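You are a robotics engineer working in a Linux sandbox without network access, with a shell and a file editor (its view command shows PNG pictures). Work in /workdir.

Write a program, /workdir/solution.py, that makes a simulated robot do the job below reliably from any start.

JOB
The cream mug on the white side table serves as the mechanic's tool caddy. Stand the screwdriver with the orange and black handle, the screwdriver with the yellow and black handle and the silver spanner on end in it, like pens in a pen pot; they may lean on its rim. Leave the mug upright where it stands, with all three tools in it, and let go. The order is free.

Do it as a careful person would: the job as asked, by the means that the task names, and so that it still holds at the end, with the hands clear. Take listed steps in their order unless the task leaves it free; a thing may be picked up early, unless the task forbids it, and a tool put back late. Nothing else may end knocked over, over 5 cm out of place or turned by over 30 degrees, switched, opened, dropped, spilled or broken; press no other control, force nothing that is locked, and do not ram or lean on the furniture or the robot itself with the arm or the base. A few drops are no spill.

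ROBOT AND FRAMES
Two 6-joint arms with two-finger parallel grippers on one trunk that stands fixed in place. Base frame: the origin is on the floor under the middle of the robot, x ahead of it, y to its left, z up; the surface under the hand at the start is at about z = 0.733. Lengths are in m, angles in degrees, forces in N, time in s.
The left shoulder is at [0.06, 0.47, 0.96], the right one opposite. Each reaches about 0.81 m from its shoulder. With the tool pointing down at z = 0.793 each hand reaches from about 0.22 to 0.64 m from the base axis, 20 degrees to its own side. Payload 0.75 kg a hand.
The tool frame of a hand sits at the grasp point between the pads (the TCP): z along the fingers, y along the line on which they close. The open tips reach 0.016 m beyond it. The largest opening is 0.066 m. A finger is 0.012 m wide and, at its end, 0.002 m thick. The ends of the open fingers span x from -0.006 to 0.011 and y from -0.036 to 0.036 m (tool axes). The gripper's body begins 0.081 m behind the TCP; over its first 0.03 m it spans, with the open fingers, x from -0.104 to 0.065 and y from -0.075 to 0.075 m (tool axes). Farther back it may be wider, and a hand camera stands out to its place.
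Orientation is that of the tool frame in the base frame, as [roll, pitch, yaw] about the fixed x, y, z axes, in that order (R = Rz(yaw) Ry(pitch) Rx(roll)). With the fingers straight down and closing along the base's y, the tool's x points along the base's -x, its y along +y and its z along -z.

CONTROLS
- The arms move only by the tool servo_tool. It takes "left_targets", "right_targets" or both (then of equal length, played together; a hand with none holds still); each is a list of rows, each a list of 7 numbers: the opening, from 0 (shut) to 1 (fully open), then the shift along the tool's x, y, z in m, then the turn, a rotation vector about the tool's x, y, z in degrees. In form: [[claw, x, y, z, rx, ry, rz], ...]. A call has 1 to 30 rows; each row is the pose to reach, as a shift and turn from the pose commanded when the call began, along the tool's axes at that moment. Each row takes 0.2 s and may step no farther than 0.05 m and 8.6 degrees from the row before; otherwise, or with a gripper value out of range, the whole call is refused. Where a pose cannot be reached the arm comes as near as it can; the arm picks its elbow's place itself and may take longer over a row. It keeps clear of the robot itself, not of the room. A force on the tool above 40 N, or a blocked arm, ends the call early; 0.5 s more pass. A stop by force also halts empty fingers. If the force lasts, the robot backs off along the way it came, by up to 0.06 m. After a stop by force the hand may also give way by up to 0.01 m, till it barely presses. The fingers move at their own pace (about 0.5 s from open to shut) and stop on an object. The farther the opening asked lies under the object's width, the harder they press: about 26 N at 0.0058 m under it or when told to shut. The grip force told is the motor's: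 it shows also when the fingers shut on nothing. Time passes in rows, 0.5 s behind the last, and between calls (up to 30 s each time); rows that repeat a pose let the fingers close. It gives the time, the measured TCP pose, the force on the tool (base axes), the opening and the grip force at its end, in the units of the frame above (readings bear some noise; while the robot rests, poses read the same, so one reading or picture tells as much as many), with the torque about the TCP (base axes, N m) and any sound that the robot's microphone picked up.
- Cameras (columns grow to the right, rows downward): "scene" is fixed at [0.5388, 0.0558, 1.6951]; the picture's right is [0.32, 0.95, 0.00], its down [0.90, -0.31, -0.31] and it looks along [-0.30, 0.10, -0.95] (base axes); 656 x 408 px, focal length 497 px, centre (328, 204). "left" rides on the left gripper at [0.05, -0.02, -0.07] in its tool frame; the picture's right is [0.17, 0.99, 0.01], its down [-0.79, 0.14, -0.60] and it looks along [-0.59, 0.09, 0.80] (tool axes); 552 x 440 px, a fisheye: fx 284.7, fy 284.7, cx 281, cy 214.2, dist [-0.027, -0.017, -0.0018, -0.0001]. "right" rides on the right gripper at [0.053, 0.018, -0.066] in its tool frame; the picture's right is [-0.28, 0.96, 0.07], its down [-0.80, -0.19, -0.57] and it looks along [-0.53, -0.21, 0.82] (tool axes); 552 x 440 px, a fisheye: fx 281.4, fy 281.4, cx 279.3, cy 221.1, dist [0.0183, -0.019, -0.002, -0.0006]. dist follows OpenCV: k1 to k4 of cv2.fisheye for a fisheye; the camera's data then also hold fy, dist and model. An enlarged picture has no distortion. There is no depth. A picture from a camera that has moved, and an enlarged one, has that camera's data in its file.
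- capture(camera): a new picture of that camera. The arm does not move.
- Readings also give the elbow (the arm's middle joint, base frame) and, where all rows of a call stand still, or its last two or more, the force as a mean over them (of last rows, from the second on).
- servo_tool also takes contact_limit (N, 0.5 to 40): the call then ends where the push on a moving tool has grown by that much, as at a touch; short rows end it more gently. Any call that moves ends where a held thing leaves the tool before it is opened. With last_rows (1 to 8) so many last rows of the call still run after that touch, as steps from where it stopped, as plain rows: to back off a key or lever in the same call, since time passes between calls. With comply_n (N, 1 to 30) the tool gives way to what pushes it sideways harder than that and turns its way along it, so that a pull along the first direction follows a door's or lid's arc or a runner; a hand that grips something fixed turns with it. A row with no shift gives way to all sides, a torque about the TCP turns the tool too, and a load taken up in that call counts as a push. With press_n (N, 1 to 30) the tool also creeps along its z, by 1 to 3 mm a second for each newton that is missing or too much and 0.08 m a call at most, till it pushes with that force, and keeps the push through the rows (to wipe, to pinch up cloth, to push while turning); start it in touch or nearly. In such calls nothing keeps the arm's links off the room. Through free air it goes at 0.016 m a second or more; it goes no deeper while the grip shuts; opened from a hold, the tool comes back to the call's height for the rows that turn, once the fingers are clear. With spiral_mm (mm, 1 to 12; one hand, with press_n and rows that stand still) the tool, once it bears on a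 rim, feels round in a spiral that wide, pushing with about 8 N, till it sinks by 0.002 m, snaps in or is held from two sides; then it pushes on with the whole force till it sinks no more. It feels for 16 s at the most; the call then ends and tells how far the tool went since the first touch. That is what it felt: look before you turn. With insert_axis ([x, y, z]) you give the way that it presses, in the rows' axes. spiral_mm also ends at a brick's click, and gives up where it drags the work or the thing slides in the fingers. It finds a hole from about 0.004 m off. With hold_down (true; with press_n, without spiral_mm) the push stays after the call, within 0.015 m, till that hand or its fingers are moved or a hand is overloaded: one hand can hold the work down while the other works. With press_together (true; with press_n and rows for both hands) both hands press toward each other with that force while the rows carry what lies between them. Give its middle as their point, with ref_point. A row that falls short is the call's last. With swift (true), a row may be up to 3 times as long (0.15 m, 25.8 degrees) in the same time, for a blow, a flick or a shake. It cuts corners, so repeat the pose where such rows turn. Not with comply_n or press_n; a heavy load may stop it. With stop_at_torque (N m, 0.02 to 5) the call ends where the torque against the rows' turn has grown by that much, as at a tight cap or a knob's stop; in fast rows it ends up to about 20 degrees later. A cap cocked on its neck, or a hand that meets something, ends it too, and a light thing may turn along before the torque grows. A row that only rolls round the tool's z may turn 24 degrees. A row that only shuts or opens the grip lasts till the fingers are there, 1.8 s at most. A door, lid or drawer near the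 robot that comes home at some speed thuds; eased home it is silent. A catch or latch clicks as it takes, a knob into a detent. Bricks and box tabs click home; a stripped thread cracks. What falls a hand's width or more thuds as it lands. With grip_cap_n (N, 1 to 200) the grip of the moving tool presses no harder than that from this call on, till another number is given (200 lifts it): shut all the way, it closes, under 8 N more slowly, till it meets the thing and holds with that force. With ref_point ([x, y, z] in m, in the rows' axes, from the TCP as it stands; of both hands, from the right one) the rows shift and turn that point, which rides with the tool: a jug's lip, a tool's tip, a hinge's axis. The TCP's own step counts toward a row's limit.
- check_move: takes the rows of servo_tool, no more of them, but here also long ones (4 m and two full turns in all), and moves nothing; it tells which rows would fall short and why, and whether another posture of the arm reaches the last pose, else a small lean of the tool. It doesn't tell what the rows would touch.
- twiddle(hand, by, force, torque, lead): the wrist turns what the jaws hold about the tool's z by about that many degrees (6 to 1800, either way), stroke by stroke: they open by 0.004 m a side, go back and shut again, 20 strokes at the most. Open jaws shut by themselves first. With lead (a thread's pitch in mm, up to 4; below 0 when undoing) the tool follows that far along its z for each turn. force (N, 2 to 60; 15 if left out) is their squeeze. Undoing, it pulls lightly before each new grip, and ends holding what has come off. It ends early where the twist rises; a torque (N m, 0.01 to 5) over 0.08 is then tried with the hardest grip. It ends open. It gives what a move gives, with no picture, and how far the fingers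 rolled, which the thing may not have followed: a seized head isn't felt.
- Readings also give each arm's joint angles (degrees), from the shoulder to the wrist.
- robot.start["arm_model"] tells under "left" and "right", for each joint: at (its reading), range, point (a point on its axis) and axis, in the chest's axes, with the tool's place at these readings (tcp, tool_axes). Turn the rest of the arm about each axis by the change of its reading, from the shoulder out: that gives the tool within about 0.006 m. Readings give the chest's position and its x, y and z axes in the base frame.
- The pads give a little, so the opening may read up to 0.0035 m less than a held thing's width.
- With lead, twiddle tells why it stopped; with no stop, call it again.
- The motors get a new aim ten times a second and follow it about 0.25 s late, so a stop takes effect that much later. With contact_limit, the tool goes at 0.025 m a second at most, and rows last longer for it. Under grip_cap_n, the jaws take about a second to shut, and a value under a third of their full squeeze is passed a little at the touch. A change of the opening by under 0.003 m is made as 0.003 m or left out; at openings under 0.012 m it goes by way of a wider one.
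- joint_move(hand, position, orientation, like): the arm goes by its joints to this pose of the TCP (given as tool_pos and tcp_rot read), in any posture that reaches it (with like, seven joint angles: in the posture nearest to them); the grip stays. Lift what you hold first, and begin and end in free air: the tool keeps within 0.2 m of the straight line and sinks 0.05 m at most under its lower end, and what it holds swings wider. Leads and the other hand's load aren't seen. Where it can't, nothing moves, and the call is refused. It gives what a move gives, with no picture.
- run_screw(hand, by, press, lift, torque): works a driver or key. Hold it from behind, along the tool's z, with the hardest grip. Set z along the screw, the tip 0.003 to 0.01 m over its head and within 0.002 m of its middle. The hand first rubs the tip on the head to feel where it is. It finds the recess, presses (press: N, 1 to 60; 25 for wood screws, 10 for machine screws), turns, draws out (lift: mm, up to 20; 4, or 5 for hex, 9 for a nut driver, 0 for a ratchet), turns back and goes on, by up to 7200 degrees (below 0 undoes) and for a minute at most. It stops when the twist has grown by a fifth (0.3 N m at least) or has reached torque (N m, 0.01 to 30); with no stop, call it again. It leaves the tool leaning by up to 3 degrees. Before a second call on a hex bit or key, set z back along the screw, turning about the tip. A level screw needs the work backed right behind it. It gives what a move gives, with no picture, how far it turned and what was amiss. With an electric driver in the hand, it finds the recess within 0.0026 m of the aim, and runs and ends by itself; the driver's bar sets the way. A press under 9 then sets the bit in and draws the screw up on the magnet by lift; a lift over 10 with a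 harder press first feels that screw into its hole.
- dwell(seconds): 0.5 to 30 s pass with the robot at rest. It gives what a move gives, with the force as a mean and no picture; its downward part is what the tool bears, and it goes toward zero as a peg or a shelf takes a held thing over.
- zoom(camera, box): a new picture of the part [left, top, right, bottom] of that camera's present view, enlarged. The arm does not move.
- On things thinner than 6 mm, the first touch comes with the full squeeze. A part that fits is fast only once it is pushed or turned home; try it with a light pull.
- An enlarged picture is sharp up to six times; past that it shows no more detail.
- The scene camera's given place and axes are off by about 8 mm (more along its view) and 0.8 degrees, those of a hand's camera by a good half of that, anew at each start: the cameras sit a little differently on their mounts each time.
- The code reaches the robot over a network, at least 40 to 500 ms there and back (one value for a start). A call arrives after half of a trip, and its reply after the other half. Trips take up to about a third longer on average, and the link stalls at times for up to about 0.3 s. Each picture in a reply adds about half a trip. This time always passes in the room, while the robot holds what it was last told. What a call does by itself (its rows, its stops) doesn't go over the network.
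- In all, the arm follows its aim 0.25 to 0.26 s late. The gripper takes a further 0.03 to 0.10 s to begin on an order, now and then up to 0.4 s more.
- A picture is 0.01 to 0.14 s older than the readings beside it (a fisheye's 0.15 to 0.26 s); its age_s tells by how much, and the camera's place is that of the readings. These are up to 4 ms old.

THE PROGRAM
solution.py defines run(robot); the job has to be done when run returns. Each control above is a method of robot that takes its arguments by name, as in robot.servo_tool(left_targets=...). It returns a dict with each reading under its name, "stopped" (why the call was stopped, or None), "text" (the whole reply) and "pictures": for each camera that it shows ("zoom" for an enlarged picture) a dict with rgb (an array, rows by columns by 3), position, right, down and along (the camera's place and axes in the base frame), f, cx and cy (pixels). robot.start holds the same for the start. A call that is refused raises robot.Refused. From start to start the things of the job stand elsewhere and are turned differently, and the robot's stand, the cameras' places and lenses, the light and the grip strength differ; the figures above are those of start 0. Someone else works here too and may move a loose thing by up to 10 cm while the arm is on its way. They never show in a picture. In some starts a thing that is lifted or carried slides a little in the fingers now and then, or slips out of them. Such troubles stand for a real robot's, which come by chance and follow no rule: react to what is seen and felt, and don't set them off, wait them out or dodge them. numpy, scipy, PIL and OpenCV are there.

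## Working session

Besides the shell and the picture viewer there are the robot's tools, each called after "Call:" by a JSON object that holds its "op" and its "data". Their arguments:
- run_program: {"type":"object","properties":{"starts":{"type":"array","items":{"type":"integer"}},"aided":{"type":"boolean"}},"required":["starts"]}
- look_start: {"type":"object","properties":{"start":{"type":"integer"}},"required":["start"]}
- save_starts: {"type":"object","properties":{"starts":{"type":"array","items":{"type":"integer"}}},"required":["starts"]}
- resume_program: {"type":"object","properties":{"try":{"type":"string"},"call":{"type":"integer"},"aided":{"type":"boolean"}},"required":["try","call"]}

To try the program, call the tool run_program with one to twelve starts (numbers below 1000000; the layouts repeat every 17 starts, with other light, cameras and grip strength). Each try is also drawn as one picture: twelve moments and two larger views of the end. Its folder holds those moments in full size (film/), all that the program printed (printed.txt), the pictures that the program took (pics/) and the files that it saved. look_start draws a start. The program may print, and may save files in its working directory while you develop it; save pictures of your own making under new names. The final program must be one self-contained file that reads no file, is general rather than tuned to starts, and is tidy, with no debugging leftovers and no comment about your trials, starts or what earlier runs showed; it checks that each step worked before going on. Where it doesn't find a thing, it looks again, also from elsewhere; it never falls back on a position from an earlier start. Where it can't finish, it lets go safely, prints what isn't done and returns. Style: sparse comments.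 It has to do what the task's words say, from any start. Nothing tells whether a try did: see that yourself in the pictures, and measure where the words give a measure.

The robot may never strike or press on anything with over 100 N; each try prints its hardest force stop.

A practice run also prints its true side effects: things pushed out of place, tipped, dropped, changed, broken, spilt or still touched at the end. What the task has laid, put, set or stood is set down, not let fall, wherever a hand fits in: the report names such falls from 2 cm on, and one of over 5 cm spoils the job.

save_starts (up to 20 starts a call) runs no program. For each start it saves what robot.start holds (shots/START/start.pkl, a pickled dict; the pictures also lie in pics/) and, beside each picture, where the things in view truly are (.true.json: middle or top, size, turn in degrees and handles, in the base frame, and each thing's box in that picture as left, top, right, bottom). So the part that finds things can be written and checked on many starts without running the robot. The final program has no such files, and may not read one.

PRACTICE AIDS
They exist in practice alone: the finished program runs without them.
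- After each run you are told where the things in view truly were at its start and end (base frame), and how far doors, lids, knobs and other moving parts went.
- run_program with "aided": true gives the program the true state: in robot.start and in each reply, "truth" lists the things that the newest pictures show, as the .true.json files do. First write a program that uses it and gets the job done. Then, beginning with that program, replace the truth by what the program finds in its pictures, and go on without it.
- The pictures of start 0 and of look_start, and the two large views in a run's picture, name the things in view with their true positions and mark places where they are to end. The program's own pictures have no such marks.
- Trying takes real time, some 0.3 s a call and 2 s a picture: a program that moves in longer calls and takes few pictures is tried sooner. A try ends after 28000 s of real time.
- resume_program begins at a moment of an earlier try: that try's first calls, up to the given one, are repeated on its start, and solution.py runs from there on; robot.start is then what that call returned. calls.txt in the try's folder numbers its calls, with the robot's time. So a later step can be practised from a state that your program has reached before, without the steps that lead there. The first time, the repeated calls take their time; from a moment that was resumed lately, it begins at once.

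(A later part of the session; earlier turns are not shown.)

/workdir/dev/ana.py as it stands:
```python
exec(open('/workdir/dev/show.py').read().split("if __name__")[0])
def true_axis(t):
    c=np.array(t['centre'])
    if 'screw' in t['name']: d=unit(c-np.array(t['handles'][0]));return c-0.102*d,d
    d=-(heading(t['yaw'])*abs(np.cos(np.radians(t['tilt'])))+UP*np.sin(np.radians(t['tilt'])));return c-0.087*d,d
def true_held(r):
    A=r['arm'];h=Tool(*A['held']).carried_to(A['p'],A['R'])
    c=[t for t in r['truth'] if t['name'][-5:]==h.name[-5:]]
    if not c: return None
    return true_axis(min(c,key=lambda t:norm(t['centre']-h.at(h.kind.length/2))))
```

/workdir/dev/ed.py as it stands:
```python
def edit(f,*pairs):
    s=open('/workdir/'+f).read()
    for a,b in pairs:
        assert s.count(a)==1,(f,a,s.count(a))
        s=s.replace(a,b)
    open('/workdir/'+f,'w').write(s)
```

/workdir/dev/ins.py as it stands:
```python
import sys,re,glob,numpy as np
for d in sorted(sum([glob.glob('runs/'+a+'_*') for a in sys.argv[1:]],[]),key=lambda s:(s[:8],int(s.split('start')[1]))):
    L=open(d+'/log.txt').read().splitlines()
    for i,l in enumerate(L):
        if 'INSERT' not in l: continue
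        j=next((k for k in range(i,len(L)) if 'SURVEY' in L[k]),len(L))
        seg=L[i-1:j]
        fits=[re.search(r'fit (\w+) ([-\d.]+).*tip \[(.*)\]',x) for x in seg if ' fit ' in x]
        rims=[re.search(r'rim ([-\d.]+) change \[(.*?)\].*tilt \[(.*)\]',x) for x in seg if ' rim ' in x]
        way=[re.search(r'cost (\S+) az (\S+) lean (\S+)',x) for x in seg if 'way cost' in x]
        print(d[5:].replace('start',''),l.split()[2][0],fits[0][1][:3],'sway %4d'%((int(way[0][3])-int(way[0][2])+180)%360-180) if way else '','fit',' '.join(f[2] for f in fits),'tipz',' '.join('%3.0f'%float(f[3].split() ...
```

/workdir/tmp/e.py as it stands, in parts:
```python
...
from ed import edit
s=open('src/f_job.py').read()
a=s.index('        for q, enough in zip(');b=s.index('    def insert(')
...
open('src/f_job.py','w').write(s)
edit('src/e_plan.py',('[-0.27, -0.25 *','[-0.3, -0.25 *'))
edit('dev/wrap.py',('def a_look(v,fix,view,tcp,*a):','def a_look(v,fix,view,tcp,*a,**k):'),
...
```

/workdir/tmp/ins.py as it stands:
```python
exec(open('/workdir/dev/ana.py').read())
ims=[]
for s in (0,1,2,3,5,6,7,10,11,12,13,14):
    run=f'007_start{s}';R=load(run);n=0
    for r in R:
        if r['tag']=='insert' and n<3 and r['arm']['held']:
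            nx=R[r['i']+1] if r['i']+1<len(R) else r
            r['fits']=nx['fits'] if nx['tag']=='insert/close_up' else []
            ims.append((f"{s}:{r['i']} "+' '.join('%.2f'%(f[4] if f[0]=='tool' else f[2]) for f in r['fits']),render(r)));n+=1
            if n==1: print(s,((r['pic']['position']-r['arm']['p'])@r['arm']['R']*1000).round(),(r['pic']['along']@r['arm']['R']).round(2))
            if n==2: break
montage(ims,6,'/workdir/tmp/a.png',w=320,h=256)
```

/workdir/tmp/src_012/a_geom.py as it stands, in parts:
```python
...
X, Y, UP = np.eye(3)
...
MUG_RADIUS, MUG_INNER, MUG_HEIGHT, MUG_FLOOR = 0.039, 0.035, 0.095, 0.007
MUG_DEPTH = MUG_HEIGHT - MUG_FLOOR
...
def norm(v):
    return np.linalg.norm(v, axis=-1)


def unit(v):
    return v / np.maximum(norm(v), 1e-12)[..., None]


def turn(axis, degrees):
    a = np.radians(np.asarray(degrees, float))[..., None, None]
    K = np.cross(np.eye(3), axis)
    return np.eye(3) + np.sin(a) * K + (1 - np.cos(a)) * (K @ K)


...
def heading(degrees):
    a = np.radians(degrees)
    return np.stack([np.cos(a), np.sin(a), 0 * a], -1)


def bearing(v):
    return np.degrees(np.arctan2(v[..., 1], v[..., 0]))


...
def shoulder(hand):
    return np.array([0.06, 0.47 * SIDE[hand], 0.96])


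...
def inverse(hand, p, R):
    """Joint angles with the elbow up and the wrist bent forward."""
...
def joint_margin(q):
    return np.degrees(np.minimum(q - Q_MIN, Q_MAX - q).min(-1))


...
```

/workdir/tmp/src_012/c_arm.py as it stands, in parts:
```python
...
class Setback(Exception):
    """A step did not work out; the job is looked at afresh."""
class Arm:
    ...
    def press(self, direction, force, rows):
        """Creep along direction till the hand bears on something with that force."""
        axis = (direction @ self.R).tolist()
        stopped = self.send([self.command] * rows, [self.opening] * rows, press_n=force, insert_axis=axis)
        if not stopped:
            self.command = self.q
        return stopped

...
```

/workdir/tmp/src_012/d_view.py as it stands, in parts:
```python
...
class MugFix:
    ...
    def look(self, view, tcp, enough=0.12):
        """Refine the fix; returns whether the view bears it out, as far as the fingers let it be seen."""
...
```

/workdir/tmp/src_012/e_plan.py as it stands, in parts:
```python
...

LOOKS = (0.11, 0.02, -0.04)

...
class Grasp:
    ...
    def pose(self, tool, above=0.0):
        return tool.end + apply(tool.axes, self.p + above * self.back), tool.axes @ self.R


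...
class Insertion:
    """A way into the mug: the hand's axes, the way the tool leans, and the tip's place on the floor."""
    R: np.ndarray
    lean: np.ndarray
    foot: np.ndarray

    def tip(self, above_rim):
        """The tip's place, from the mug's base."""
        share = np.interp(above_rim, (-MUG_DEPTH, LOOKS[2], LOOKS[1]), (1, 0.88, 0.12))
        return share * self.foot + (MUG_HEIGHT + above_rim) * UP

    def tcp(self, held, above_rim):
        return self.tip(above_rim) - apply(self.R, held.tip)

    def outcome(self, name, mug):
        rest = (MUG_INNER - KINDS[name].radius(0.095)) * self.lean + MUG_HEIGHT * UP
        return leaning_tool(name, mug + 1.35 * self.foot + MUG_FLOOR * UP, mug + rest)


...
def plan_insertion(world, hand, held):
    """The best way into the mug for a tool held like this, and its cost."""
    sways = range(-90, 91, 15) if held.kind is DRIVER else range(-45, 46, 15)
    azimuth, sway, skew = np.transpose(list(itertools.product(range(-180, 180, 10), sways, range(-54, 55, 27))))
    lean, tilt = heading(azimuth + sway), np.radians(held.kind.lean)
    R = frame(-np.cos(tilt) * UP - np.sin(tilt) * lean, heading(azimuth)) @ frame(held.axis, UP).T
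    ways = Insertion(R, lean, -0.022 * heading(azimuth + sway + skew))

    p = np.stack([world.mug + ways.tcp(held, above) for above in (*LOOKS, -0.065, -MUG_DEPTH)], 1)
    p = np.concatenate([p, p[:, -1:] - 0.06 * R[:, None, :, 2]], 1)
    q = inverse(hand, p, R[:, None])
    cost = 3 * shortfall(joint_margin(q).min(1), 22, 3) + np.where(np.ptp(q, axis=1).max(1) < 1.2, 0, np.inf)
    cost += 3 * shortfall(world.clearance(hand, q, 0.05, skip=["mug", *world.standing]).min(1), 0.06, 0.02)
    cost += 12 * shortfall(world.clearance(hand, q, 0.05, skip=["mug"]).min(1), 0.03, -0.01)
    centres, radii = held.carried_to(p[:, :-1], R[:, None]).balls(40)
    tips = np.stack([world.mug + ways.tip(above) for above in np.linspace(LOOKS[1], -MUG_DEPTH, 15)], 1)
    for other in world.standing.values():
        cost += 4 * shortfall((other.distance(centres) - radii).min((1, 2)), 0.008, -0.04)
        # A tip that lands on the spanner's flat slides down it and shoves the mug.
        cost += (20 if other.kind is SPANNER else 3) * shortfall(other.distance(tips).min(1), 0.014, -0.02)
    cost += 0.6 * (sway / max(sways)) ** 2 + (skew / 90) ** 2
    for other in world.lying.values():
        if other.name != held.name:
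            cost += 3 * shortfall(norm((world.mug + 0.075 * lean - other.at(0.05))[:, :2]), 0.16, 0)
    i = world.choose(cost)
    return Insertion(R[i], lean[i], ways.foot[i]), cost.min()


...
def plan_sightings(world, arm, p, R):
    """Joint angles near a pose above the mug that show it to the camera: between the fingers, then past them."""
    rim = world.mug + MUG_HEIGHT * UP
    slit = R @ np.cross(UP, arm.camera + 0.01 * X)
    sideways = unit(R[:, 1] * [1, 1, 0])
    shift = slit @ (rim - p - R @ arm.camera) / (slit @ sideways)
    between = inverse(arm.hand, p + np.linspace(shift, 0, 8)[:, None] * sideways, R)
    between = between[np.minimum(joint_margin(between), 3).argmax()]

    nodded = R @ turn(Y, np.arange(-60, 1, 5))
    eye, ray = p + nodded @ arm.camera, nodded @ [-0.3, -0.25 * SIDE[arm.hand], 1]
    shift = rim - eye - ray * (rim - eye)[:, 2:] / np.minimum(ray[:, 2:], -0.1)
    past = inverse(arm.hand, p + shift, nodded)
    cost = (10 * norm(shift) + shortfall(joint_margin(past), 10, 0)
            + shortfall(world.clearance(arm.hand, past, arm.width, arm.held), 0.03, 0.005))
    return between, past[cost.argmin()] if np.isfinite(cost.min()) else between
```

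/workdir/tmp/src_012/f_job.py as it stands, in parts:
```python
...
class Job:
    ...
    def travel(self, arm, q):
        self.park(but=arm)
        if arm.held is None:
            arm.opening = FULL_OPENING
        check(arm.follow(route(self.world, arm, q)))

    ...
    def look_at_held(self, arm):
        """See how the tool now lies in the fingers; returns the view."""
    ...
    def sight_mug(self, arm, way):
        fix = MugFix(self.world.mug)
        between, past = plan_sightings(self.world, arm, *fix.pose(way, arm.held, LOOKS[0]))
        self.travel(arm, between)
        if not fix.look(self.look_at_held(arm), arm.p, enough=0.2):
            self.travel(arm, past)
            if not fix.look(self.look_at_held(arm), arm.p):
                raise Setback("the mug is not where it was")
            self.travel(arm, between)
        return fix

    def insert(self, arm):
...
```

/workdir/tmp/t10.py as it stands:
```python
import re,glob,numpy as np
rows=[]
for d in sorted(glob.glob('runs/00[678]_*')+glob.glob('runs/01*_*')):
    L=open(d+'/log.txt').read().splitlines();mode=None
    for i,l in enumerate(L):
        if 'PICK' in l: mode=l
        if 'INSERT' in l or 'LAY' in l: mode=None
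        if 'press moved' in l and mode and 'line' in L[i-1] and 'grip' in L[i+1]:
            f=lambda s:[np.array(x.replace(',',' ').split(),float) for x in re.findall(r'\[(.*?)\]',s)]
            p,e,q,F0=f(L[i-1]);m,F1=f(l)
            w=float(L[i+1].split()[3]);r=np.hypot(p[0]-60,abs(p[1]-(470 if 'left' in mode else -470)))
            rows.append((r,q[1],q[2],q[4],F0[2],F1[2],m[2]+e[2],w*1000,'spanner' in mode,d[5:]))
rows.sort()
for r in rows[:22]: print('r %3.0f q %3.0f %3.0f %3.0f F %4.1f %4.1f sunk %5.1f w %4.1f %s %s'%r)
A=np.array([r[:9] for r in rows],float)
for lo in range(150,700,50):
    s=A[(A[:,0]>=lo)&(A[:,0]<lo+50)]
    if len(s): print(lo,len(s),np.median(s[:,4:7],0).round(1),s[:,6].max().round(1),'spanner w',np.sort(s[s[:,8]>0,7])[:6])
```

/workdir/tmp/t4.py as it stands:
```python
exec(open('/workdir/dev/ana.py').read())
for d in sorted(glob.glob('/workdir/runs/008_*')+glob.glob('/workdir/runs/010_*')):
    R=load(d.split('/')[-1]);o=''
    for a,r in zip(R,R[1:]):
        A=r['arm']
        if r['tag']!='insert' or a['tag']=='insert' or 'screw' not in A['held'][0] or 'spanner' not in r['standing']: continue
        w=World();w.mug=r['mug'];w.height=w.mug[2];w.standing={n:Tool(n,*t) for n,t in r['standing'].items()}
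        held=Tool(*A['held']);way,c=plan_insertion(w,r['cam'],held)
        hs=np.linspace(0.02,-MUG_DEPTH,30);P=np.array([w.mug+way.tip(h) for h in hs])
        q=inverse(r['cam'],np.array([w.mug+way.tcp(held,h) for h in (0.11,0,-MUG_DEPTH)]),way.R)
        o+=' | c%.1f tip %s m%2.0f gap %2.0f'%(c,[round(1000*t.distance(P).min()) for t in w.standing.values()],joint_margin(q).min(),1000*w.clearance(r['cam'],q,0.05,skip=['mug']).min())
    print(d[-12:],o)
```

```bash
cd /workdir && python dev/ins.py 010 012; python tmp/t10.py
```

```text
010_100 l spa sway   36 fit 0.73 0.67 0.70 0.69 0.71 tipz  20  21  21  21  21 | rim 0.42 0.26 0.23 | chg 22  9  2 | tilt (-0.6,1.3) (-2.5,0.8) (-1.8,0.3) 
010_100 l yel sway  -34 fit 0.86 0.81 0.83 0.82 0.84 tipz  11  15  14  11  15 | rim 0.68 0.62 0.46 | chg 14  4  3 | tilt (-1.8,-1.3) (-2.5,-1.9) (-2.,-1.8) 
010_100 l ora sway   98 fit 0.77 0.66 0.73 0.75 0.74 tipz  63  62  66  67  59 | rim 0.34 0.29 0.25 | chg 15  5  2 | tilt (0.5,-1.4) (-0.2,-1.7) (-0.7,-1.7) 
010_101 l spa sway    0 fit 0.73 0.63 0.64 0.65 0.68 tipz  28  29  28  28  28 | rim 0.38 0.38 0.32 | chg 18  5  2 | tilt (-2.5,1.8) (-3.2,1.3) (-3.1,1.) 
010_101 l yel sway   36 fit 0.71 0.78 0.78 0.80 0.79 tipz  42  42  40  43  43 | rim 0.41 0.37 0.38 | chg  3  2  4 | tilt (-2.8,1.2) (-2.3,1.3) (-2.5,0.8) 
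010_101 l ora  fit 0.56 tipz  75 | rim  | chg  | tilt  !the orange screwdriver lies askew in the fing
010_101 l ora sway  -68 fit 0.76 0.73 0.74 0.76 0.73 tipz  45  44  46  52  53 | rim 0.29 0.35 0.25 | chg 13  5  4 | tilt (-4.3,0.6) (-3.1,0.7) (-2.1,1.3) 
010_102 l spa sway  -55 fit 0.62 0.67 0.69 0.67 0.65 tipz  36  34  32  32  36 | rim 0.46 0.19 0.16 | chg  6  1  2 | tilt (-1.,-1.7) (-1.2,-1.6) (-1.5,-1.5) 
010_102 l yel sway  -35 fit 0.84 0.79 0.78 0.82 0.82 tipz  26  21  20  21  20 | rim 0.57 0.50 0.37 | chg 10  5  1 | tilt (0.7,2.7) (0.9,2.4) (1.,2.2) 
010_102 l ora sway  -92 fit 0.82 0.72 0.78 0.80 0.79 tipz  19  20  23  21  21 | rim 0.35 0.24 0.22 | chg  9  4  2 | tilt (0.7,1.4) (-0.1,1.4) (-0.3,1.7) 
010_103 l spa sway   20 fit 0.64 0.65 0.67 0.63 0.71 tipz  35  35  35  34  33 | rim 0.42 0.26 0.23 | chg 16  6  3 | tilt (-1.7,-0.2) (-1.6,-0.5) (-1.,-0.5) 
010_103 l yel sway  -39 fit 0.69 0.58 tipz  67  67 | rim  | chg  | tilt  !the yellow screwdriver lies askew in the fing
010_103 l yel sway  -37 fit 0.76 0.69 0.71 0.73 0.75 tipz  38  33  34  34  34 | rim 0.52 0.42 0.38 | chg 11  8  1 | tilt (0.5,-0.7) (1.1,-0.9) (1.2,-0.9) 
010_103 l ora sway  -94 fit 0.77 0.74 0.76 0.79 0.77 tipz  34  33  31  34  33 | rim 0.33 0.21 0.25 | chg 10  3  6 | tilt (0.8,-0.9) (0.4,-0.9) (1.,-0.8) 
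010_104 l spa sway    0 fit 0.65 0.63 0.67 0.66 0.75 tipz  36  37  36  36  36 | rim 0.44 0.34 0.38 | chg  6  4  4 | tilt (0.,0.5) (-0.5,-1.1) (-0.4,-1.) 
010_104 l yel sway   36 fit 0.77 0.82 0.81 0.80 0.80 tipz  37  38  40  39  39 | rim 0.36 0.54 0.47 | chg 11  6  2 | tilt (-1.3,-0.2) (0.2,-0.7) (0.3,-0.8) 
010_104 l ora sway   94 fit 0.75 0.76 0.75 0.80 0.81 tipz  34  36  35  35  38 | rim 0.26 0.37 0.34 | chg 16  9  6 | tilt (1.5,0.) (1.5,-0.3) (1.3,-1.9) 
010_105 l spa sway    0 fit 0.68 tipz  50 | rim  | chg  | tilt  !stopped in row 4 (left hand): the held thing 
010_105 l spa sway    0 fit 0.67 0.65 0.67 0.66 0.65 tipz  59  56  56  58  61 | rim 0.28 0.07 0.19 | chg  8  0  5 | tilt (-1.7,0.3) (-1.7,0.3) (-2.3,-1.1) 
010_105 l yel sway   36 fit 0.75 0.81 0.77 0.81 0.84 tipz  36  35  36  36  34 | rim 0.35 0.13 0.19 | chg  3  6 10 | tilt (-1.,-1.3) (-0.7,-1.9) (-0.5,-2.2) 
010_105 l ora sway   58 fit 0.77 tipz  73 | rim  | chg  | tilt  !stopped in row 5 (left hand): the held thing 
010_105 l ora sway   57 fit 0.68 0.69 0.68 0.70 0.74 tipz  68  70  69  68  69 | rim 0.16 0.18 0.16 | chg  7  5  1 | tilt (-0.2,1.5) (-0.2,0.3) (0.4,0.5) 
010_106 l spa sway  -19 fit 0.70 0.71 0.68 0.73 0.75 tipz  21  26  26  26  26 | rim 0.44 0.48 0.47 | chg 20  4  4 | tilt (-7.,-2.1) (-6.2,-3.2) (-5.8,-3.5) 
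010_106 l yel sway   35 fit 0.82 0.80 0.79 0.82 0.83 tipz  24  28  24  25  27 | rim 0.33 0.54 0.52 | chg 18  4  2 | tilt (-5.,-1.5) (-4.3,-3.7) (-3.6,-3.7) 
010_106 l ora sway   94 fit 0.82 0.82 0.83 0.84 0.86 tipz  30  30  38  33  35 | rim 0.31 0.38 0.36 | chg 24  6  3 | tilt (-3.9,-2.9) (-3.9,-4.4) (-2.2,-5.2) 
010_107 l spa sway    0 fit 0.72 0.66 0.64 0.65 0.71 tipz  30  36  45  40  39 | rim 0.43 0.43 0.28 | chg  8  4  1 | tilt (0.,-2.3) (0.,-1.9) (0.4,-2.1) 
010_107 l yel sway  -66 fit 0.75 tipz  20 | rim  | chg  | tilt  !stopped in row 5 (left hand): the held thing 
010_107 l yel sway  -66 fit 0.76 tipz  23 | rim  | chg  | tilt  !stopped in row 14 (left hand): the held thing
010_107 l yel sway  -40 fit 0.65 0.75 0.72 0.66 0.43 tipz  74  73  71  81  83 | rim 0.49 0.32 0.22 | chg  4  7  4 | tilt (2.9,1.6) (1.8,1.5) (1.4,1.4) !the yellow screwdriver lies askew in the fing
010_107 l yel sway  -52 fit 0.78 0.76 0.77 0.76 0.79 tipz  33  33  34  38  33 | rim 0.55 0.41 0.32 | chg  4  2 10 | tilt (-0.1,1.6) (-0.9,0.6) (-1.1,0.8) 
010_107 l ora sway  -95 fit 0.68 0.81 0.79 0.81 0.79 tipz  38  33  34  37  33 | rim 0.43 0.30 0.26 | chg  8  4  4 | tilt (-1.,2.2) (-1.2,1.4) (-1.7,0.9) 
010_108 l spa sway    0 fit 0.66 0.64 0.62 0.65 0.66 tipz  59  64  59  60  60 | rim 0.40 0.36 0.36 | chg 10  6  2 | tilt (-1.3,-0.2) (-0.5,-0.1) (-0.9,-0.1) 
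010_108 r yel sway   36 fit 0.67 0.76 0.77 0.77 0.79 tipz  32  34  35  34  34 | rim 0.49 0.44 0.48 | chg 10  1  1 | tilt (-1.1,-2.5) (-1.,-2.3) (-0.9,-2.4) 
010_108 r ora sway   94 fit 0.83 0.78 0.79 0.83 0.72 tipz  33  36  30  36  58 | rim 0.38 0.33 0.32 | chg 12  1  2 | tilt (0.,-2.1) (0.3,-2.2) (0.4,-2.5) 
010_109 l spa sway    0 fit 0.73 0.66 0.68 0.65 0.74 tipz  29  31  30  30  30 | rim 0.42 0.36 0.31 | chg 14  4  4 | tilt (0.6,-2.8) (0.7,-2.4) (0.8,-2.) 
010_109 l yel sway  -35 fit 0.79 0.78 0.76 0.80 0.81 tipz  26  21  17  22  21 | rim 0.60 0.59 0.47 | chg  7  7  1 | tilt (2.5,-0.2) (2.6,-1.4) (2.2,-0.6) 
010_109 l ora sway   71 fit 0.69 0.62 0.63 0.66 0.71 tipz  65  64  66  63  64 | rim 0.28 0.18 0.16 | chg 11  5  5 | tilt (0.4,-2.5) (-0.2,-2.4) (0.8,-1.9) 
010_110 l spa sway    0 fit 0.59 0.65 0.66 0.68 tipz  35  36  34  35 | rim 0.08 0.02 0.11 | chg  0  0  0 | tilt (0.,0.) (0.,0.) (0.,0.) !the mug is not where it was insert
010_110 l spa sway    0 fit 0.64 0.61 0.63 0.65 0.66 0.66 0.67 tipz  22  20  19  21  18  16  15 | rim 0.11 0.05 0.13 -0.00 0.10 | chg  0  0 18  0  0 | tilt (0.,0.) (0.,0.) (0.1,-1.) (0.1,-1.) (0.1,-1.) 
010_110 l yel sway   36 fit 0.82 0.81 0.81 0.84 0.81 tipz  34  37  33  34  36 | rim 0.37 0.16 0.20 | chg 14 15  4 | tilt (1.6,-3.2) (0.7,-3.1) (0.2,-2.8) 
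010_110 l ora sway   69 fit 0.83 0.79 0.78 0.81 0.83 tipz  45  46  44  44  42 | rim 0.28 0.15 0.18 | chg 13 12  5 | tilt (1.2,-2.8) (0.9,-3.5) (1.2,-4.2) 
010_116 l spa sway    0 fit 0.68 0.57 0.60 0.67 0.73 tipz  36  36  35  35  35 | rim 0.33 0.31 0.31 | chg 14  5  1 | tilt (0.2,2.7) (-0.3,1.9) (-0.4,1.9) 
010_116 l yel sway   36 fit 0.71 0.79 0.78 0.82 0.81 tipz  34  34  35  36  35 | rim 0.28 0.37 0.37 | chg  8  9  4 | tilt (-2.4,4.) (-1.8,3.2) (-1.3,2.5) 
010_116 l ora sway  -67 fit 0.80 0.77 0.75 0.78 0.79 tipz  33  35  37  35  34 | rim 0.44 0.35 0.31 | chg  8  2  3 | tilt (-1.1,1.8) (-0.9,1.4) (-0.4,1.7) 
012_0 l spa sway   19 fit 0.60 0.61 0.63 0.67 0.67 0.68 tipz  26  31  39  42  42  44 | rim 0.29 0.53 0.00 0.10 | chg  0  7  0  0 | tilt (0.,0.) (-3.1,-0.) (-3.1,-0.) (-3.1,-0.) 
012_0 l yel sway  -36 fit 0.76 0.71 0.73 0.75 0.80 tipz  36  37  32  34  34 | rim 0.66 0.51 0.44 | chg  6  5  2 | tilt (-1.7,-0.4) (-1.6,0.1) (-1.8,0.1) 
012_0 l ora sway   95 fit 0.80 0.75 0.79 0.73 0.83 0.84 tipz  37  37  41  36  26  17 | rim 0.34 0.52 0.13 0.14 | chg  0  5  2  8 | tilt (0.,0.) (-2.,-1.1) (-2.,-1.4) (-2.3,-4.2) 
012_5 l spa sway    0 fit 0.66 0.69 0.68 0.68 0.70 0.68 tipz  30  34  32  32  32  29 | rim 0.23 0.54 0.09 0.10 | chg  0  8  0  0 | tilt (0.,0.) (1.,1.2) (1.,1.2) (1.,1.2) 
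012_5 l yel sway  -35 fit 0.82 0.82 0.83 0.84 0.88 tipz  20  20  22  20  17 | rim 0.46 0.33 0.23 | chg  9  6  8 | tilt (-0.4,3.) (-0.1,2.1) (-1.4,1.7) 
012_5 l ora sway  -95 fit 0.80 0.74 0.78 0.78 0.80 0.83 tipz  40  39  41  45  41  40 | rim 0.42 0.26 0.27 0.29 | chg  0 17 22  4 | tilt (0.,0.) (1.7,1.9) (-1.4,1.6) (-2.2,1.3) 
012_10 l spa sway  -20 fit 0.66 0.66 0.64 0.67 0.69 0.71 tipz  36  38  37  38  38  41 | rim 0.39 0.47 0.21 0.22 | chg  0  7  8  3 | tilt (0.,0.) (-1.1,0.5) (-1.8,-2.) (-1.6,-2.3) 
012_10 l yel sway   34 fit 0.84 0.81 0.79 0.86 0.83 tipz  12  14  14  14  14 | rim 0.37 0.37 0.27 | chg  8  9  3 | tilt (1.2,-3.5) (0.6,-2.1) (0.7,-1.7) 
012_10 l ora sway   82 fit 0.77 0.75 0.75 0.80 tipz  38  35  32  39 | rim 0.30 0.39 0.06 | chg  0  7  0 | tilt (0.,0.) (-1.7,-1.) (-1.7,-1.) !the mug is not under the orange screwdriver i
012_10 l ora sway   94 fit 0.75 0.76 0.73 0.72 0.76 0.69 tipz  37  38  39  37  37  45 | rim 0.31 0.57 0.20 0.20 | chg  0  7  8  7 | tilt (0.,0.) (-1.4,-0.7) (-0.2,-1.5) (-1.2,0.1) 
012_11 l spa sway    0 fit 0.63 0.62 0.56 0.66 0.66 0.67 tipz  39  34  38  36  34  33 | rim 0.62 0.51 0.30 0.28 | chg  0  7  6  4 | tilt (0.,0.) (4.4,-3.6) (4.6,-1.4) (3.9,-1.) 
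012_11 l yel sway   49 fit 0.82 0.82 0.81 0.87 0.81 tipz   4   7   7   7  15 | rim 0.36 0.31 0.33 | chg 20  7  5 | tilt (3.6,-0.6) (2.6,0.7) (2.5,0.5) 
012_11 l ora sway   37 fit 0.79 0.76 0.78 0.79 0.81 0.74 tipz  46  44  41  41  44  45 | rim 0.30 0.32 0.17 0.19 | chg  0 10 19  8 | tilt (0.,0.) (2.5,-0.4) (0.2,-1.) (-0.1,-2.2) 
012_13 l spa sway   18 fit 0.71 0.64 0.66 0.67 0.60 0.61 tipz  12  18  18  20  22  26 | rim 0.43 0.60 0.33 0.16 | chg  0  8 19  9 | tilt (0.,0.) (2.9,-6.9) (3.5,-6.4) (2.9,-6.4) 
012_13 l yel sway   68 fit 0.78 0.80 0.82 0.82 0.83 tipz  50  48  52  52  52 | rim 0.33 0.30 0.32 | chg 21  3 11 | tilt (5.4,-6.6) (4.1,-5.7) (3.2,-6.5) 
012_13 l ora sway  -65 fit 0.86 0.81 0.86 0.83 0.84 0.85 tipz  14  15  12  11  15  18 | rim 0.44 0.30 0.33 0.31 | chg  0 13 18  7 | tilt (0.,0.) (5.7,-5.4) (3.2,-5.7) (0.2,-5.9) 
012_14 l spa sway    0 fit 0.71 0.62 0.70 0.64 0.59 0.63 tipz  19  40  39  38  45  43 | rim 0.69 0.52 0.41 0.23 | chg  0  6 11  1 | tilt (0.,0.) (0.6,0.3) (-0.6,1.1) (-0.9,1.3) 
012_14 l yel sway   53 fit 0.78 0.74 0.74 0.77 0.80 tipz  39  37  37  36  35 | rim 0.35 0.45 0.40 | chg 12  7  2 | tilt (-2.,2.8) (-1.5,2.3) (-1.3,2.1) 
012_14 l ora sway  -95 fit 0.74 0.76 0.80 0.75 0.79 0.75 tipz  35  36  33  38  41  39 | rim 0.46 0.35 0.41 0.38 | chg  0  7 14  1 | tilt (0.,0.) (-0.7,0.9) (-0.9,1.6) (-1.3,1.4) 
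012_102 l yel sway   50 fit 0.83 0.77 0.78 0.83 0.85 tipz  19  20  20  16  15 | rim 0.37 0.21 0.23 | chg  7  9  3 | tilt (0.1,0.8) (0.4,1.9) (0.4,1.9) 
012_102 l ora  fit 0.31 tipz  60 | rim  | chg  | tilt  !the orange screwdriver lies askew in the fing !stopped in row 1 (left hand): the held thing 
012_102 l ora sway    0 fit 0.76 0.75 0.77 0.79 0.75 0.81 tipz  38  39  35  38  36  35 | rim 0.38 0.34 0.21 0.26 | chg  0 11  4 12 | tilt (0.,0.) (0.8,0.8) (-1.4,0.1) (-2.2,0.2) 
012_102 l spa sway  -51 fit 0.65 0.63 0.66 0.68 0.69 0.68 tipz  15  18  18  10  13  14 | rim 0.29 0.28 0.27 0.14 | chg  0 10 12  3 | tilt (0.,0.) (0.1,0.3) (0.2,1.4) (0.3,2.5) 
012_103 l spa sway   20 fit 0.66 0.63 0.63 0.63 0.64 0.73 tipz  35  37  35  35  36  33 | rim 0.43 0.48 0.24 0.22 | chg  0 19  4  2 | tilt (0.,0.) (0.4,-1.9) (-0.4,-1.) (-0.3,-1.1) 
012_103 l yel sway  -37 fit 0.72 0.67 0.67 0.69 0.75 tipz  50  52  51  51  50 | rim 0.52 0.36 0.33 | chg 27 13  2 | tilt (-1.3,-1.6) (0.7,-2.1) (0.9,-1.7) 
012_103 l ora sway  -82 fit 0.70 0.74 0.80 0.71 0.75 0.76 tipz  39  36  38  35  35  39 | rim 0.33 0.26 0.28 0.30 | chg  0 15 15  2 | tilt (0.,0.) (1.9,1.2) (1.8,0.3) (2.1,1.6) 
012_105 l spa sway    0 fit 0.65 0.66 0.69 0.69 0.68 0.68 tipz  30  28  30  34  35  39 | rim 0.31 0.46 0.00 0.11 | chg  0 14  0  0 | tilt (0.,0.) (-0.8,-0.3) (-0.8,-0.3) (-0.8,-0.3) 
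012_105 l yel sway   52 fit 0.77 0.69 0.75 0.82 0.83 tipz  36  37  35  35  35 | rim 0.36 0.13 0.18 | chg  4  4  5 | tilt (-1.7,-2.1) (-0.8,-2.) (-1.9,-0.7) 
012_105 l ora sway   38 fit 0.81 0.78 0.84 0.77 0.80 tipz  54  55  55  51  47 | rim 0.21 0.33 0.10 0.01 | chg  0  5  0  0 | tilt (0.,0.) (-1.3,0.6) (-1.3,0.6) (-1.3,0.6) !the mug is not under the orange screwdriver i
012_105 l ora sway   94 fit 0.80 0.79 0.79 0.81 0.85 0.78 tipz  29  32  29  31  30  36 | rim 0.31 0.50 0.10 0.14 | chg  0  4  0  8 | tilt (0.,0.) (-2.9,-0.2) (-2.9,-0.2) (-1.7,-0.6) 
012_107 l spa sway    0 fit 0.72 0.65 0.75 0.74 0.60 0.72 tipz  29  45  39  40  32  39 | rim 0.44 0.60 0.41 0.26 | chg  0 14  8  8 | tilt (0.,0.) (0.6,3.4) (0.5,-0.8) (0.8,-2.3) 
012_107 l yel sway  -35 fit 0.68 0.83 0.81 0.84 0.85 tipz  21  17  18  18  18 | rim 0.65 0.56 0.31 | chg  6  7  2 | tilt (-0.6,3.4) (-0.7,2.3) (-1.5,1.3) 
012_107 l ora  fit 0.54 tipz  38 | rim  | chg  | tilt  !the orange screwdriver lies askew in the fing
012_107 l ora sway   70 fit 0.69 0.64 0.67 0.62 0.64 0.64 tipz  52  64  70  71  71  70 | rim 0.31 0.47 0.14 0.16 | chg  0  9  5  7 | tilt (0.,0.) (3.3,3.2) (2.3,3.6) (3.4,3.8) 
012_108 l spa sway   38 fit 0.70 0.59 0.64 0.66 0.65 0.69 tipz  31  32  32  33  33  32 | rim 0.43 0.89 0.24 0.25 | chg  0  9  3  5 | tilt (0.,0.) (0.1,-0.3) (0.3,-0.8) (-0.9,0.3) 
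012_108 r yel sway   18 fit 0.83 0.79 0.79 0.76 0.83 tipz  32  32  33  26  29 | rim 0.64 0.62 0.52 | chg  9  1  2 | tilt (-2.3,-0.9) (-2.6,-0.8) (-2.3,-1.1) 
012_108 r ora sway   36 fit 0.81 0.80 0.82 0.79 0.80 0.83 tipz  33  34  34  35  34  35 | rim 0.57 0.35 0.45 0.31 | chg  0  7  2  2 | tilt (0.,0.) (-1.8,-2.) (-1.6,-2.2) (-0.9,-1.8) 
012_110 l spa sway    0 fit 0.62 0.64 0.66 0.65 0.65 0.66 tipz  40  36  35  34  34  33 | rim 0.03 0.43 -0.00 0.09 | chg  0  3  0  0 | tilt (0.,0.) (4.3,-3.7) (4.3,-3.7) (4.3,-3.7) 
012_110 l yel sway   36 fit 0.86 0.79 0.80 0.86 0.83 tipz  36  34  36  33  32 | rim 0.41 0.20 0.27 | chg 15  9  2 | tilt (3.7,0.3) (3.7,-0.5) (2.6,0.5) 
012_110 l ora sway   37 fit 0.82 0.77 0.82 0.78 tipz  44  46  44  42 | rim 0.26 0.46 0.11 | chg  0  6  0 | tilt (0.,0.) (3.1,-0.4) (3.1,-0.4) !the mug is not under the orange screwdriver i
012_110 l ora sway   37 fit 0.87 0.83 0.89 0.84 0.85 0.83 tipz  42  41  42  38  40  41 | rim 0.27 0.50 0.20 0.21 | chg  0  9 11  2 | tilt (0.,0.) (3.4,-2.6) (1.5,-2.8) (1.1,-2.4) 
r 185 q  12 149  30 F  7.6  8.7 sunk  -2.5 w  0.0 True 012_start102
r 186 q  13 148  30 F  8.3  8.8 sunk  -5.3 w  0.0 True 012_start102
r 189 q  13 148  31 F  8.8  7.7 sunk  -6.6 w 12.3 True 012_start102
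r 199 q  14 146  32 F  6.8  7.1 sunk  -7.5 w 12.6 True 012_start102
r 226 q  16 145  22 F 14.8 14.2 sunk   1.5 w 11.9 True 012_start0
r 226 q  17 139  36 F  7.8  7.7 sunk  -8.0 w 13.8 True 010_start102
r 235 q  18 138  36 F  6.5 12.6 sunk  -8.6 w 14.6 True 011_start0
r 235 q  18 138  36 F  6.9 11.0 sunk  -8.2 w 14.0 True 008_start0
r 235 q  18 138  36 F  7.2  7.0 sunk  -8.8 w 13.8 True 010_start102
r 236 q  18 137  37 F  7.7  7.8 sunk  -8.3 w 13.5 True 011_start102
r 238 q  19 138  35 F  5.4 13.4 sunk  -4.1 w 14.6 True 007_start0
r 277 q  23 130  36 F  6.6 10.5 sunk  -5.6 w 13.8 True 007_start10
r 281 q  18 136  30 F  7.7 13.4 sunk -11.3 w 14.1 True 010_start102
r 287 q  23 128  39 F  6.6 14.2 sunk -11.2 w 13.8 True 012_start10
r 290 q  19 134  30 F  7.7 13.6 sunk -10.2 w 14.0 True 011_start0
r 291 q  24 127  39 F  6.7 14.0 sunk -10.8 w 13.8 True 008_start10
r 293 q  24 127  39 F  6.0 12.8 sunk -11.1 w 14.0 True 011_start10
r 294 q  19 133  31 F  7.6 15.1 sunk -11.4 w 14.1 True 011_start102
r 295 q  20 133  31 F  6.8 18.7 sunk -10.2 w 14.0 True 008_start0
r 297 q  23 128  38 F  6.8  8.3 sunk -13.3 w 13.8 True 011_start5
r 302 q  26 123  42 F  6.0 13.8 sunk -10.0 w 13.8 True 008_start10
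r 303 q  26 123  42 F  5.4 12.9 sunk  -9.9 w 13.5 True 011_start10
150 4 [ 8.   8.2 -5.9] -2.5 spanner w [ 0.   0.  12.3 12.6]
200 7 [ 7.2 11.  -8.2] 1.5 spanner w [11.9 13.5 13.8 13.8 14.  14.6]
250 9 [  6.8  13.6 -11.1] -5.6 spanner w [13.8 13.8 13.8 13.8 14.  14. ]
300 5 [ 6.  11.9 -8.8] 3.9 spanner w [13.5 13.5 13.8 14.8]
350 15 [  5.8  11.9 -10. ] -5.3 spanner w [13.8 13.8 14.  14.  14.1 14.1]
400 43 [ 5.8  9.9 -8.7] 4.4 spanner w [11.9 12.2 13.5 13.7 13.8 13.8]
450 54 [ 5.4  9.4 -5.4] 4.9 spanner w [13.5 13.5 13.5 13.5 13.5 13.6]
500 75 [ 5.   9.1 -9.2] 3.8 spanner w [12.5 13.1 13.3 13.3 13.5 13.7]
550 32 [ 4.9  9.  -8.1] 0.3 spanner w [13.2 13.6 13.8 14.  14.8]
600 32 [ 5.6  9.1 -9.1] 0.9 spanner w [14.1 14.1 14.1 14.1]
650 1 [ 5.9  8.5 -6.1] -6.1 spanner w []
```

```bash
cd /workdir && python - <<'P'
import sys;sys.path.insert(0,'dev')
from ed import edit
edit('src/e_plan.py',
('LOOKS = (0.11, 0.02, -0.04)','LOOKS = (0.12, 0.02, -0.04)'),
('''    """A way into the mug: the hand's axes, the way the tool leans, and the tip's place on the floor."""
    R: np.ndarray
    lean: np.ndarray
    foot: np.ndarray
''','''    """A way into the mug: the hand's axes, the way the tool leans, and the tip's place halfway and on the floor."""
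    R: np.ndarray
    lean: np.ndarray
    halfway: np.ndarray
    foot: np.ndarray
'''),
('''        share = np.interp(above_rim, (-MUG_DEPTH, LOOKS[2], LOOKS[1]), (1, 0.88, 0.12))
        return share * self.foot + (MUG_HEIGHT + above_rim) * UP
''','''        a, b = (np.interp(above_rim, (-MUG_DEPTH, LOOKS[2], LOOKS[1]), share) for share in ((0, 1, 0.13), (1, 0, 0)))
        return a * self.halfway + b * self.foot + (MUG_HEIGHT + above_rim) * UP
'''),
('mug + 1.35 * self.foot','mug + 1.15 * self.foot'),
('''    ways = Insertion(R, lean, -0.022 * heading(azimuth + sway + skew))
''','''    ways = Insertion(R, lean, -0.02 * heading(azimuth + sway + skew), -0.026 * heading(azimuth + sway + skew / 2))
'''),
('Insertion(R[i], lean[i], ways.foot[i])','Insertion(R[i], lean[i], ways.halfway[i], ways.foot[i])'),
('''    rim = world.mug + MUG_HEIGHT * UP
    slit = R @ np.cross(UP, arm.camera + 0.01 * X)
    sideways = unit(R[:, 1] * [1, 1, 0])
    shift = slit @ (rim - p - R @ arm.camera) / (slit @ sideways)
    between = inverse(arm.hand, p + np.linspace(shift, 0, 8)[:, None] * sideways, R)
    between = between[np.minimum(joint_margin(between), 3).argmax()]
''','''    rim, slit = world.mug + MUG_HEIGHT * UP, 0.005 * X
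    roll = bearing((rim - p) @ R - slit) - bearing(slit - arm.camera)
    between = inverse(arm.hand, p, R @ turn(UP, roll + np.array([0, 6, -6])))
'''),
('''    return between, past[cost.argmin()] if np.isfinite(cost.min()) else between''','''    return [*between, past[cost.argmin()]] if np.isfinite(cost.min()) else between'''))
edit('src/f_job.py',
('''        between, past = plan_sightings(self.world, arm, *fix.pose(way, arm.held, LOOKS[0]))
        self.travel(arm, between)
        if not fix.look(self.look_at_held(arm), arm.p, enough=0.2):
            self.travel(arm, past)
            if not fix.look(self.look_at_held(arm), arm.p):
                raise Setback("the mug is not where it was")
            self.travel(arm, between)
        return fix
''','''        for q in plan_sightings(self.world, arm, *fix.pose(way, arm.held, LOOKS[0])):
            self.travel(arm, q)
            if fix.look(self.look_at_held(arm), arm.p):
                return fix
        raise Setback("the mug is not where it was")
'''))
edit('src/c_arm.py',
('''        axis = (direction @ self.R).tolist()
''','''        # Close to the shoulder the joints' friction passes for more force.
        force += float(np.interp(norm((self.p - shoulder(self.hand))[:2]), (0.18, 0.32), (4, 0)))
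        axis = (direction @ self.R).tolist()
'''))
P
grep -h "line" runs/01[02]_*/log.txt | awk '{print}' | grep -o "q \[.*\] F" | tr -d 'q[]F' | awk '{print $6}' | sort -n | sed -n '1p;20p;100p' ; grep -h "line" runs/01[02]_*/log.txt | grep -o "q \[.*\] F" | tr -d 'q[]F' | awk '{print $6}' | sort -rn | sed -n '1p;20p;100p'
grep -h -A1 "way cost" runs/0{08,10,12}_*/log.txt | grep travel | grep -o "left \[.*\] err\|right \[.*\] err" | tr -d '[]' | awk '{print $7}' | sort -n | tr '\n' ' '
python tmp/t4.py
```

```text
-166
-154
-118
165
152
113
-128 -124 -122 -115 -113 -111 -109 -108 -106 -106 -105 -104 -102 -101 -101 -99 -98 -98 -97 -96 -96 -94 -93 -93 -91 -91 -90 -90 -88 -87 -87 -85 -85 -84 -84 -83 -82 -82 -81 -81 -78 -77 -76 -75 -74 -73 -73 -73 -72 -71 -70 -68 -67 -66 -66 -65 -65 -64 -63 -62 -61 -60 -56 -56 -52 -51 -51 -51 -50 -49 -49 -46 -45 -45 -44 -41 -40 -35 30 45 47 52 54 62 63 63 65 65 65 66 70 72 80 82 83 85 85 86 87 97 98 98 98 102 103 104 108 109 110 111 113 119 127 128 s/008_start0  | c0.5 tip [18] m30 gap 28 | c3.2 tip [10, 7] m13 gap 17
/008_start10  | c4.4 tip [9] m17 gap  9 | c6.0 tip [8, 15] m14 gap  6
/008_start11  | c0.4 tip [11] m22 gap 32 | c0.8 tip [22, 4] m23 gap 27
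/008_start12  | c0.1 tip [18] m20 gap 30 | c1.0 tip [13, 14] m22 gap 24
/008_start13  | c0.4 tip [14] m22 gap 28 | c1.4 tip [12, 1] m27 gap 27
/008_start14  | c0.3 tip [12] m26 gap 30 | c1.1 tip [14, 4] m23 gap 31
/008_start15  | c0.3 tip [14] m30 gap 32 | c1.2 tip [11, 10] m22 gap 30
/008_start16  | c0.4 tip [12] m21 gap 40 | c1.6 tip [14, 9] m36 gap 20
s/008_start2  | c0.2 tip [20] m24 gap 31 | c1.0 tip [12, 13] m24 gap 25
s/008_start3  | c0.3 tip [13] m26 gap 32 | c0.8 tip [13, 15] m32 gap 24
s/008_start5  | c0.7 tip [12] m24 gap 24 | c1.9 tip [7, 16] m29 gap 21
s/008_start6  | c0.6 tip [11] m21 gap 31 | c2.4 tip [11, 11] m20 gap 18
010_start100  | c0.2 tip [16] m27 gap 30 | c0.9 tip [17, 11] m20 gap 29
010_start101  | c0.4 tip [16] m25 gap 28 | c0.7 tip [15, 5] m37 gap 29 | c0.9 tip [16, 6] m37 gap 29
010_start102  | c0.3 tip [15] m28 gap 27 | c1.7 tip [11, 18] m28 gap 21
010_start103  | c0.5 tip [11] m20 gap 43 | c0.2 tip [14] m24 gap 28 | c1.4 tip [10, 7] m24 gap 27
010_start104  | c0.2 tip [16] m24 gap 32 | c0.8 tip [14, 13] m25 gap 29
010_start105  | c0.2 tip [14] m34 gap 29 | c1.0 tip [15, 9] m29 gap 28 | c1.0 tip [13, 12] m23 gap 28
010_start106  | c0.2 tip [17] m24 gap 31 | c1.1 tip [14, 12] m25 gap 31
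010_start107  | c1.7 tip [11] m19 gap 23 | c1.5 tip [12] m19 gap 22 | c0.2 tip [19] m27 gap 30 | c1.3 tip [13] m18 gap 20 | c2.0 tip [8, 13] m29 gap 21
010_start108  | c0.4 tip [14] m22 gap 33 | c2.0 tip [8, 21] m28 gap 22
010_start109  | c0.3 tip [14] m25 gap 27 | c1.2 tip [15, 4] m19 gap 21
010_start110  | c0.3 tip [16] m22 gap 33 | c0.8 tip [12, 15] m31 gap 28
010_start116  | c0.3 tip [13] m28 gap 29 | c1.0 tip [14, 14] m24 gap 32
```

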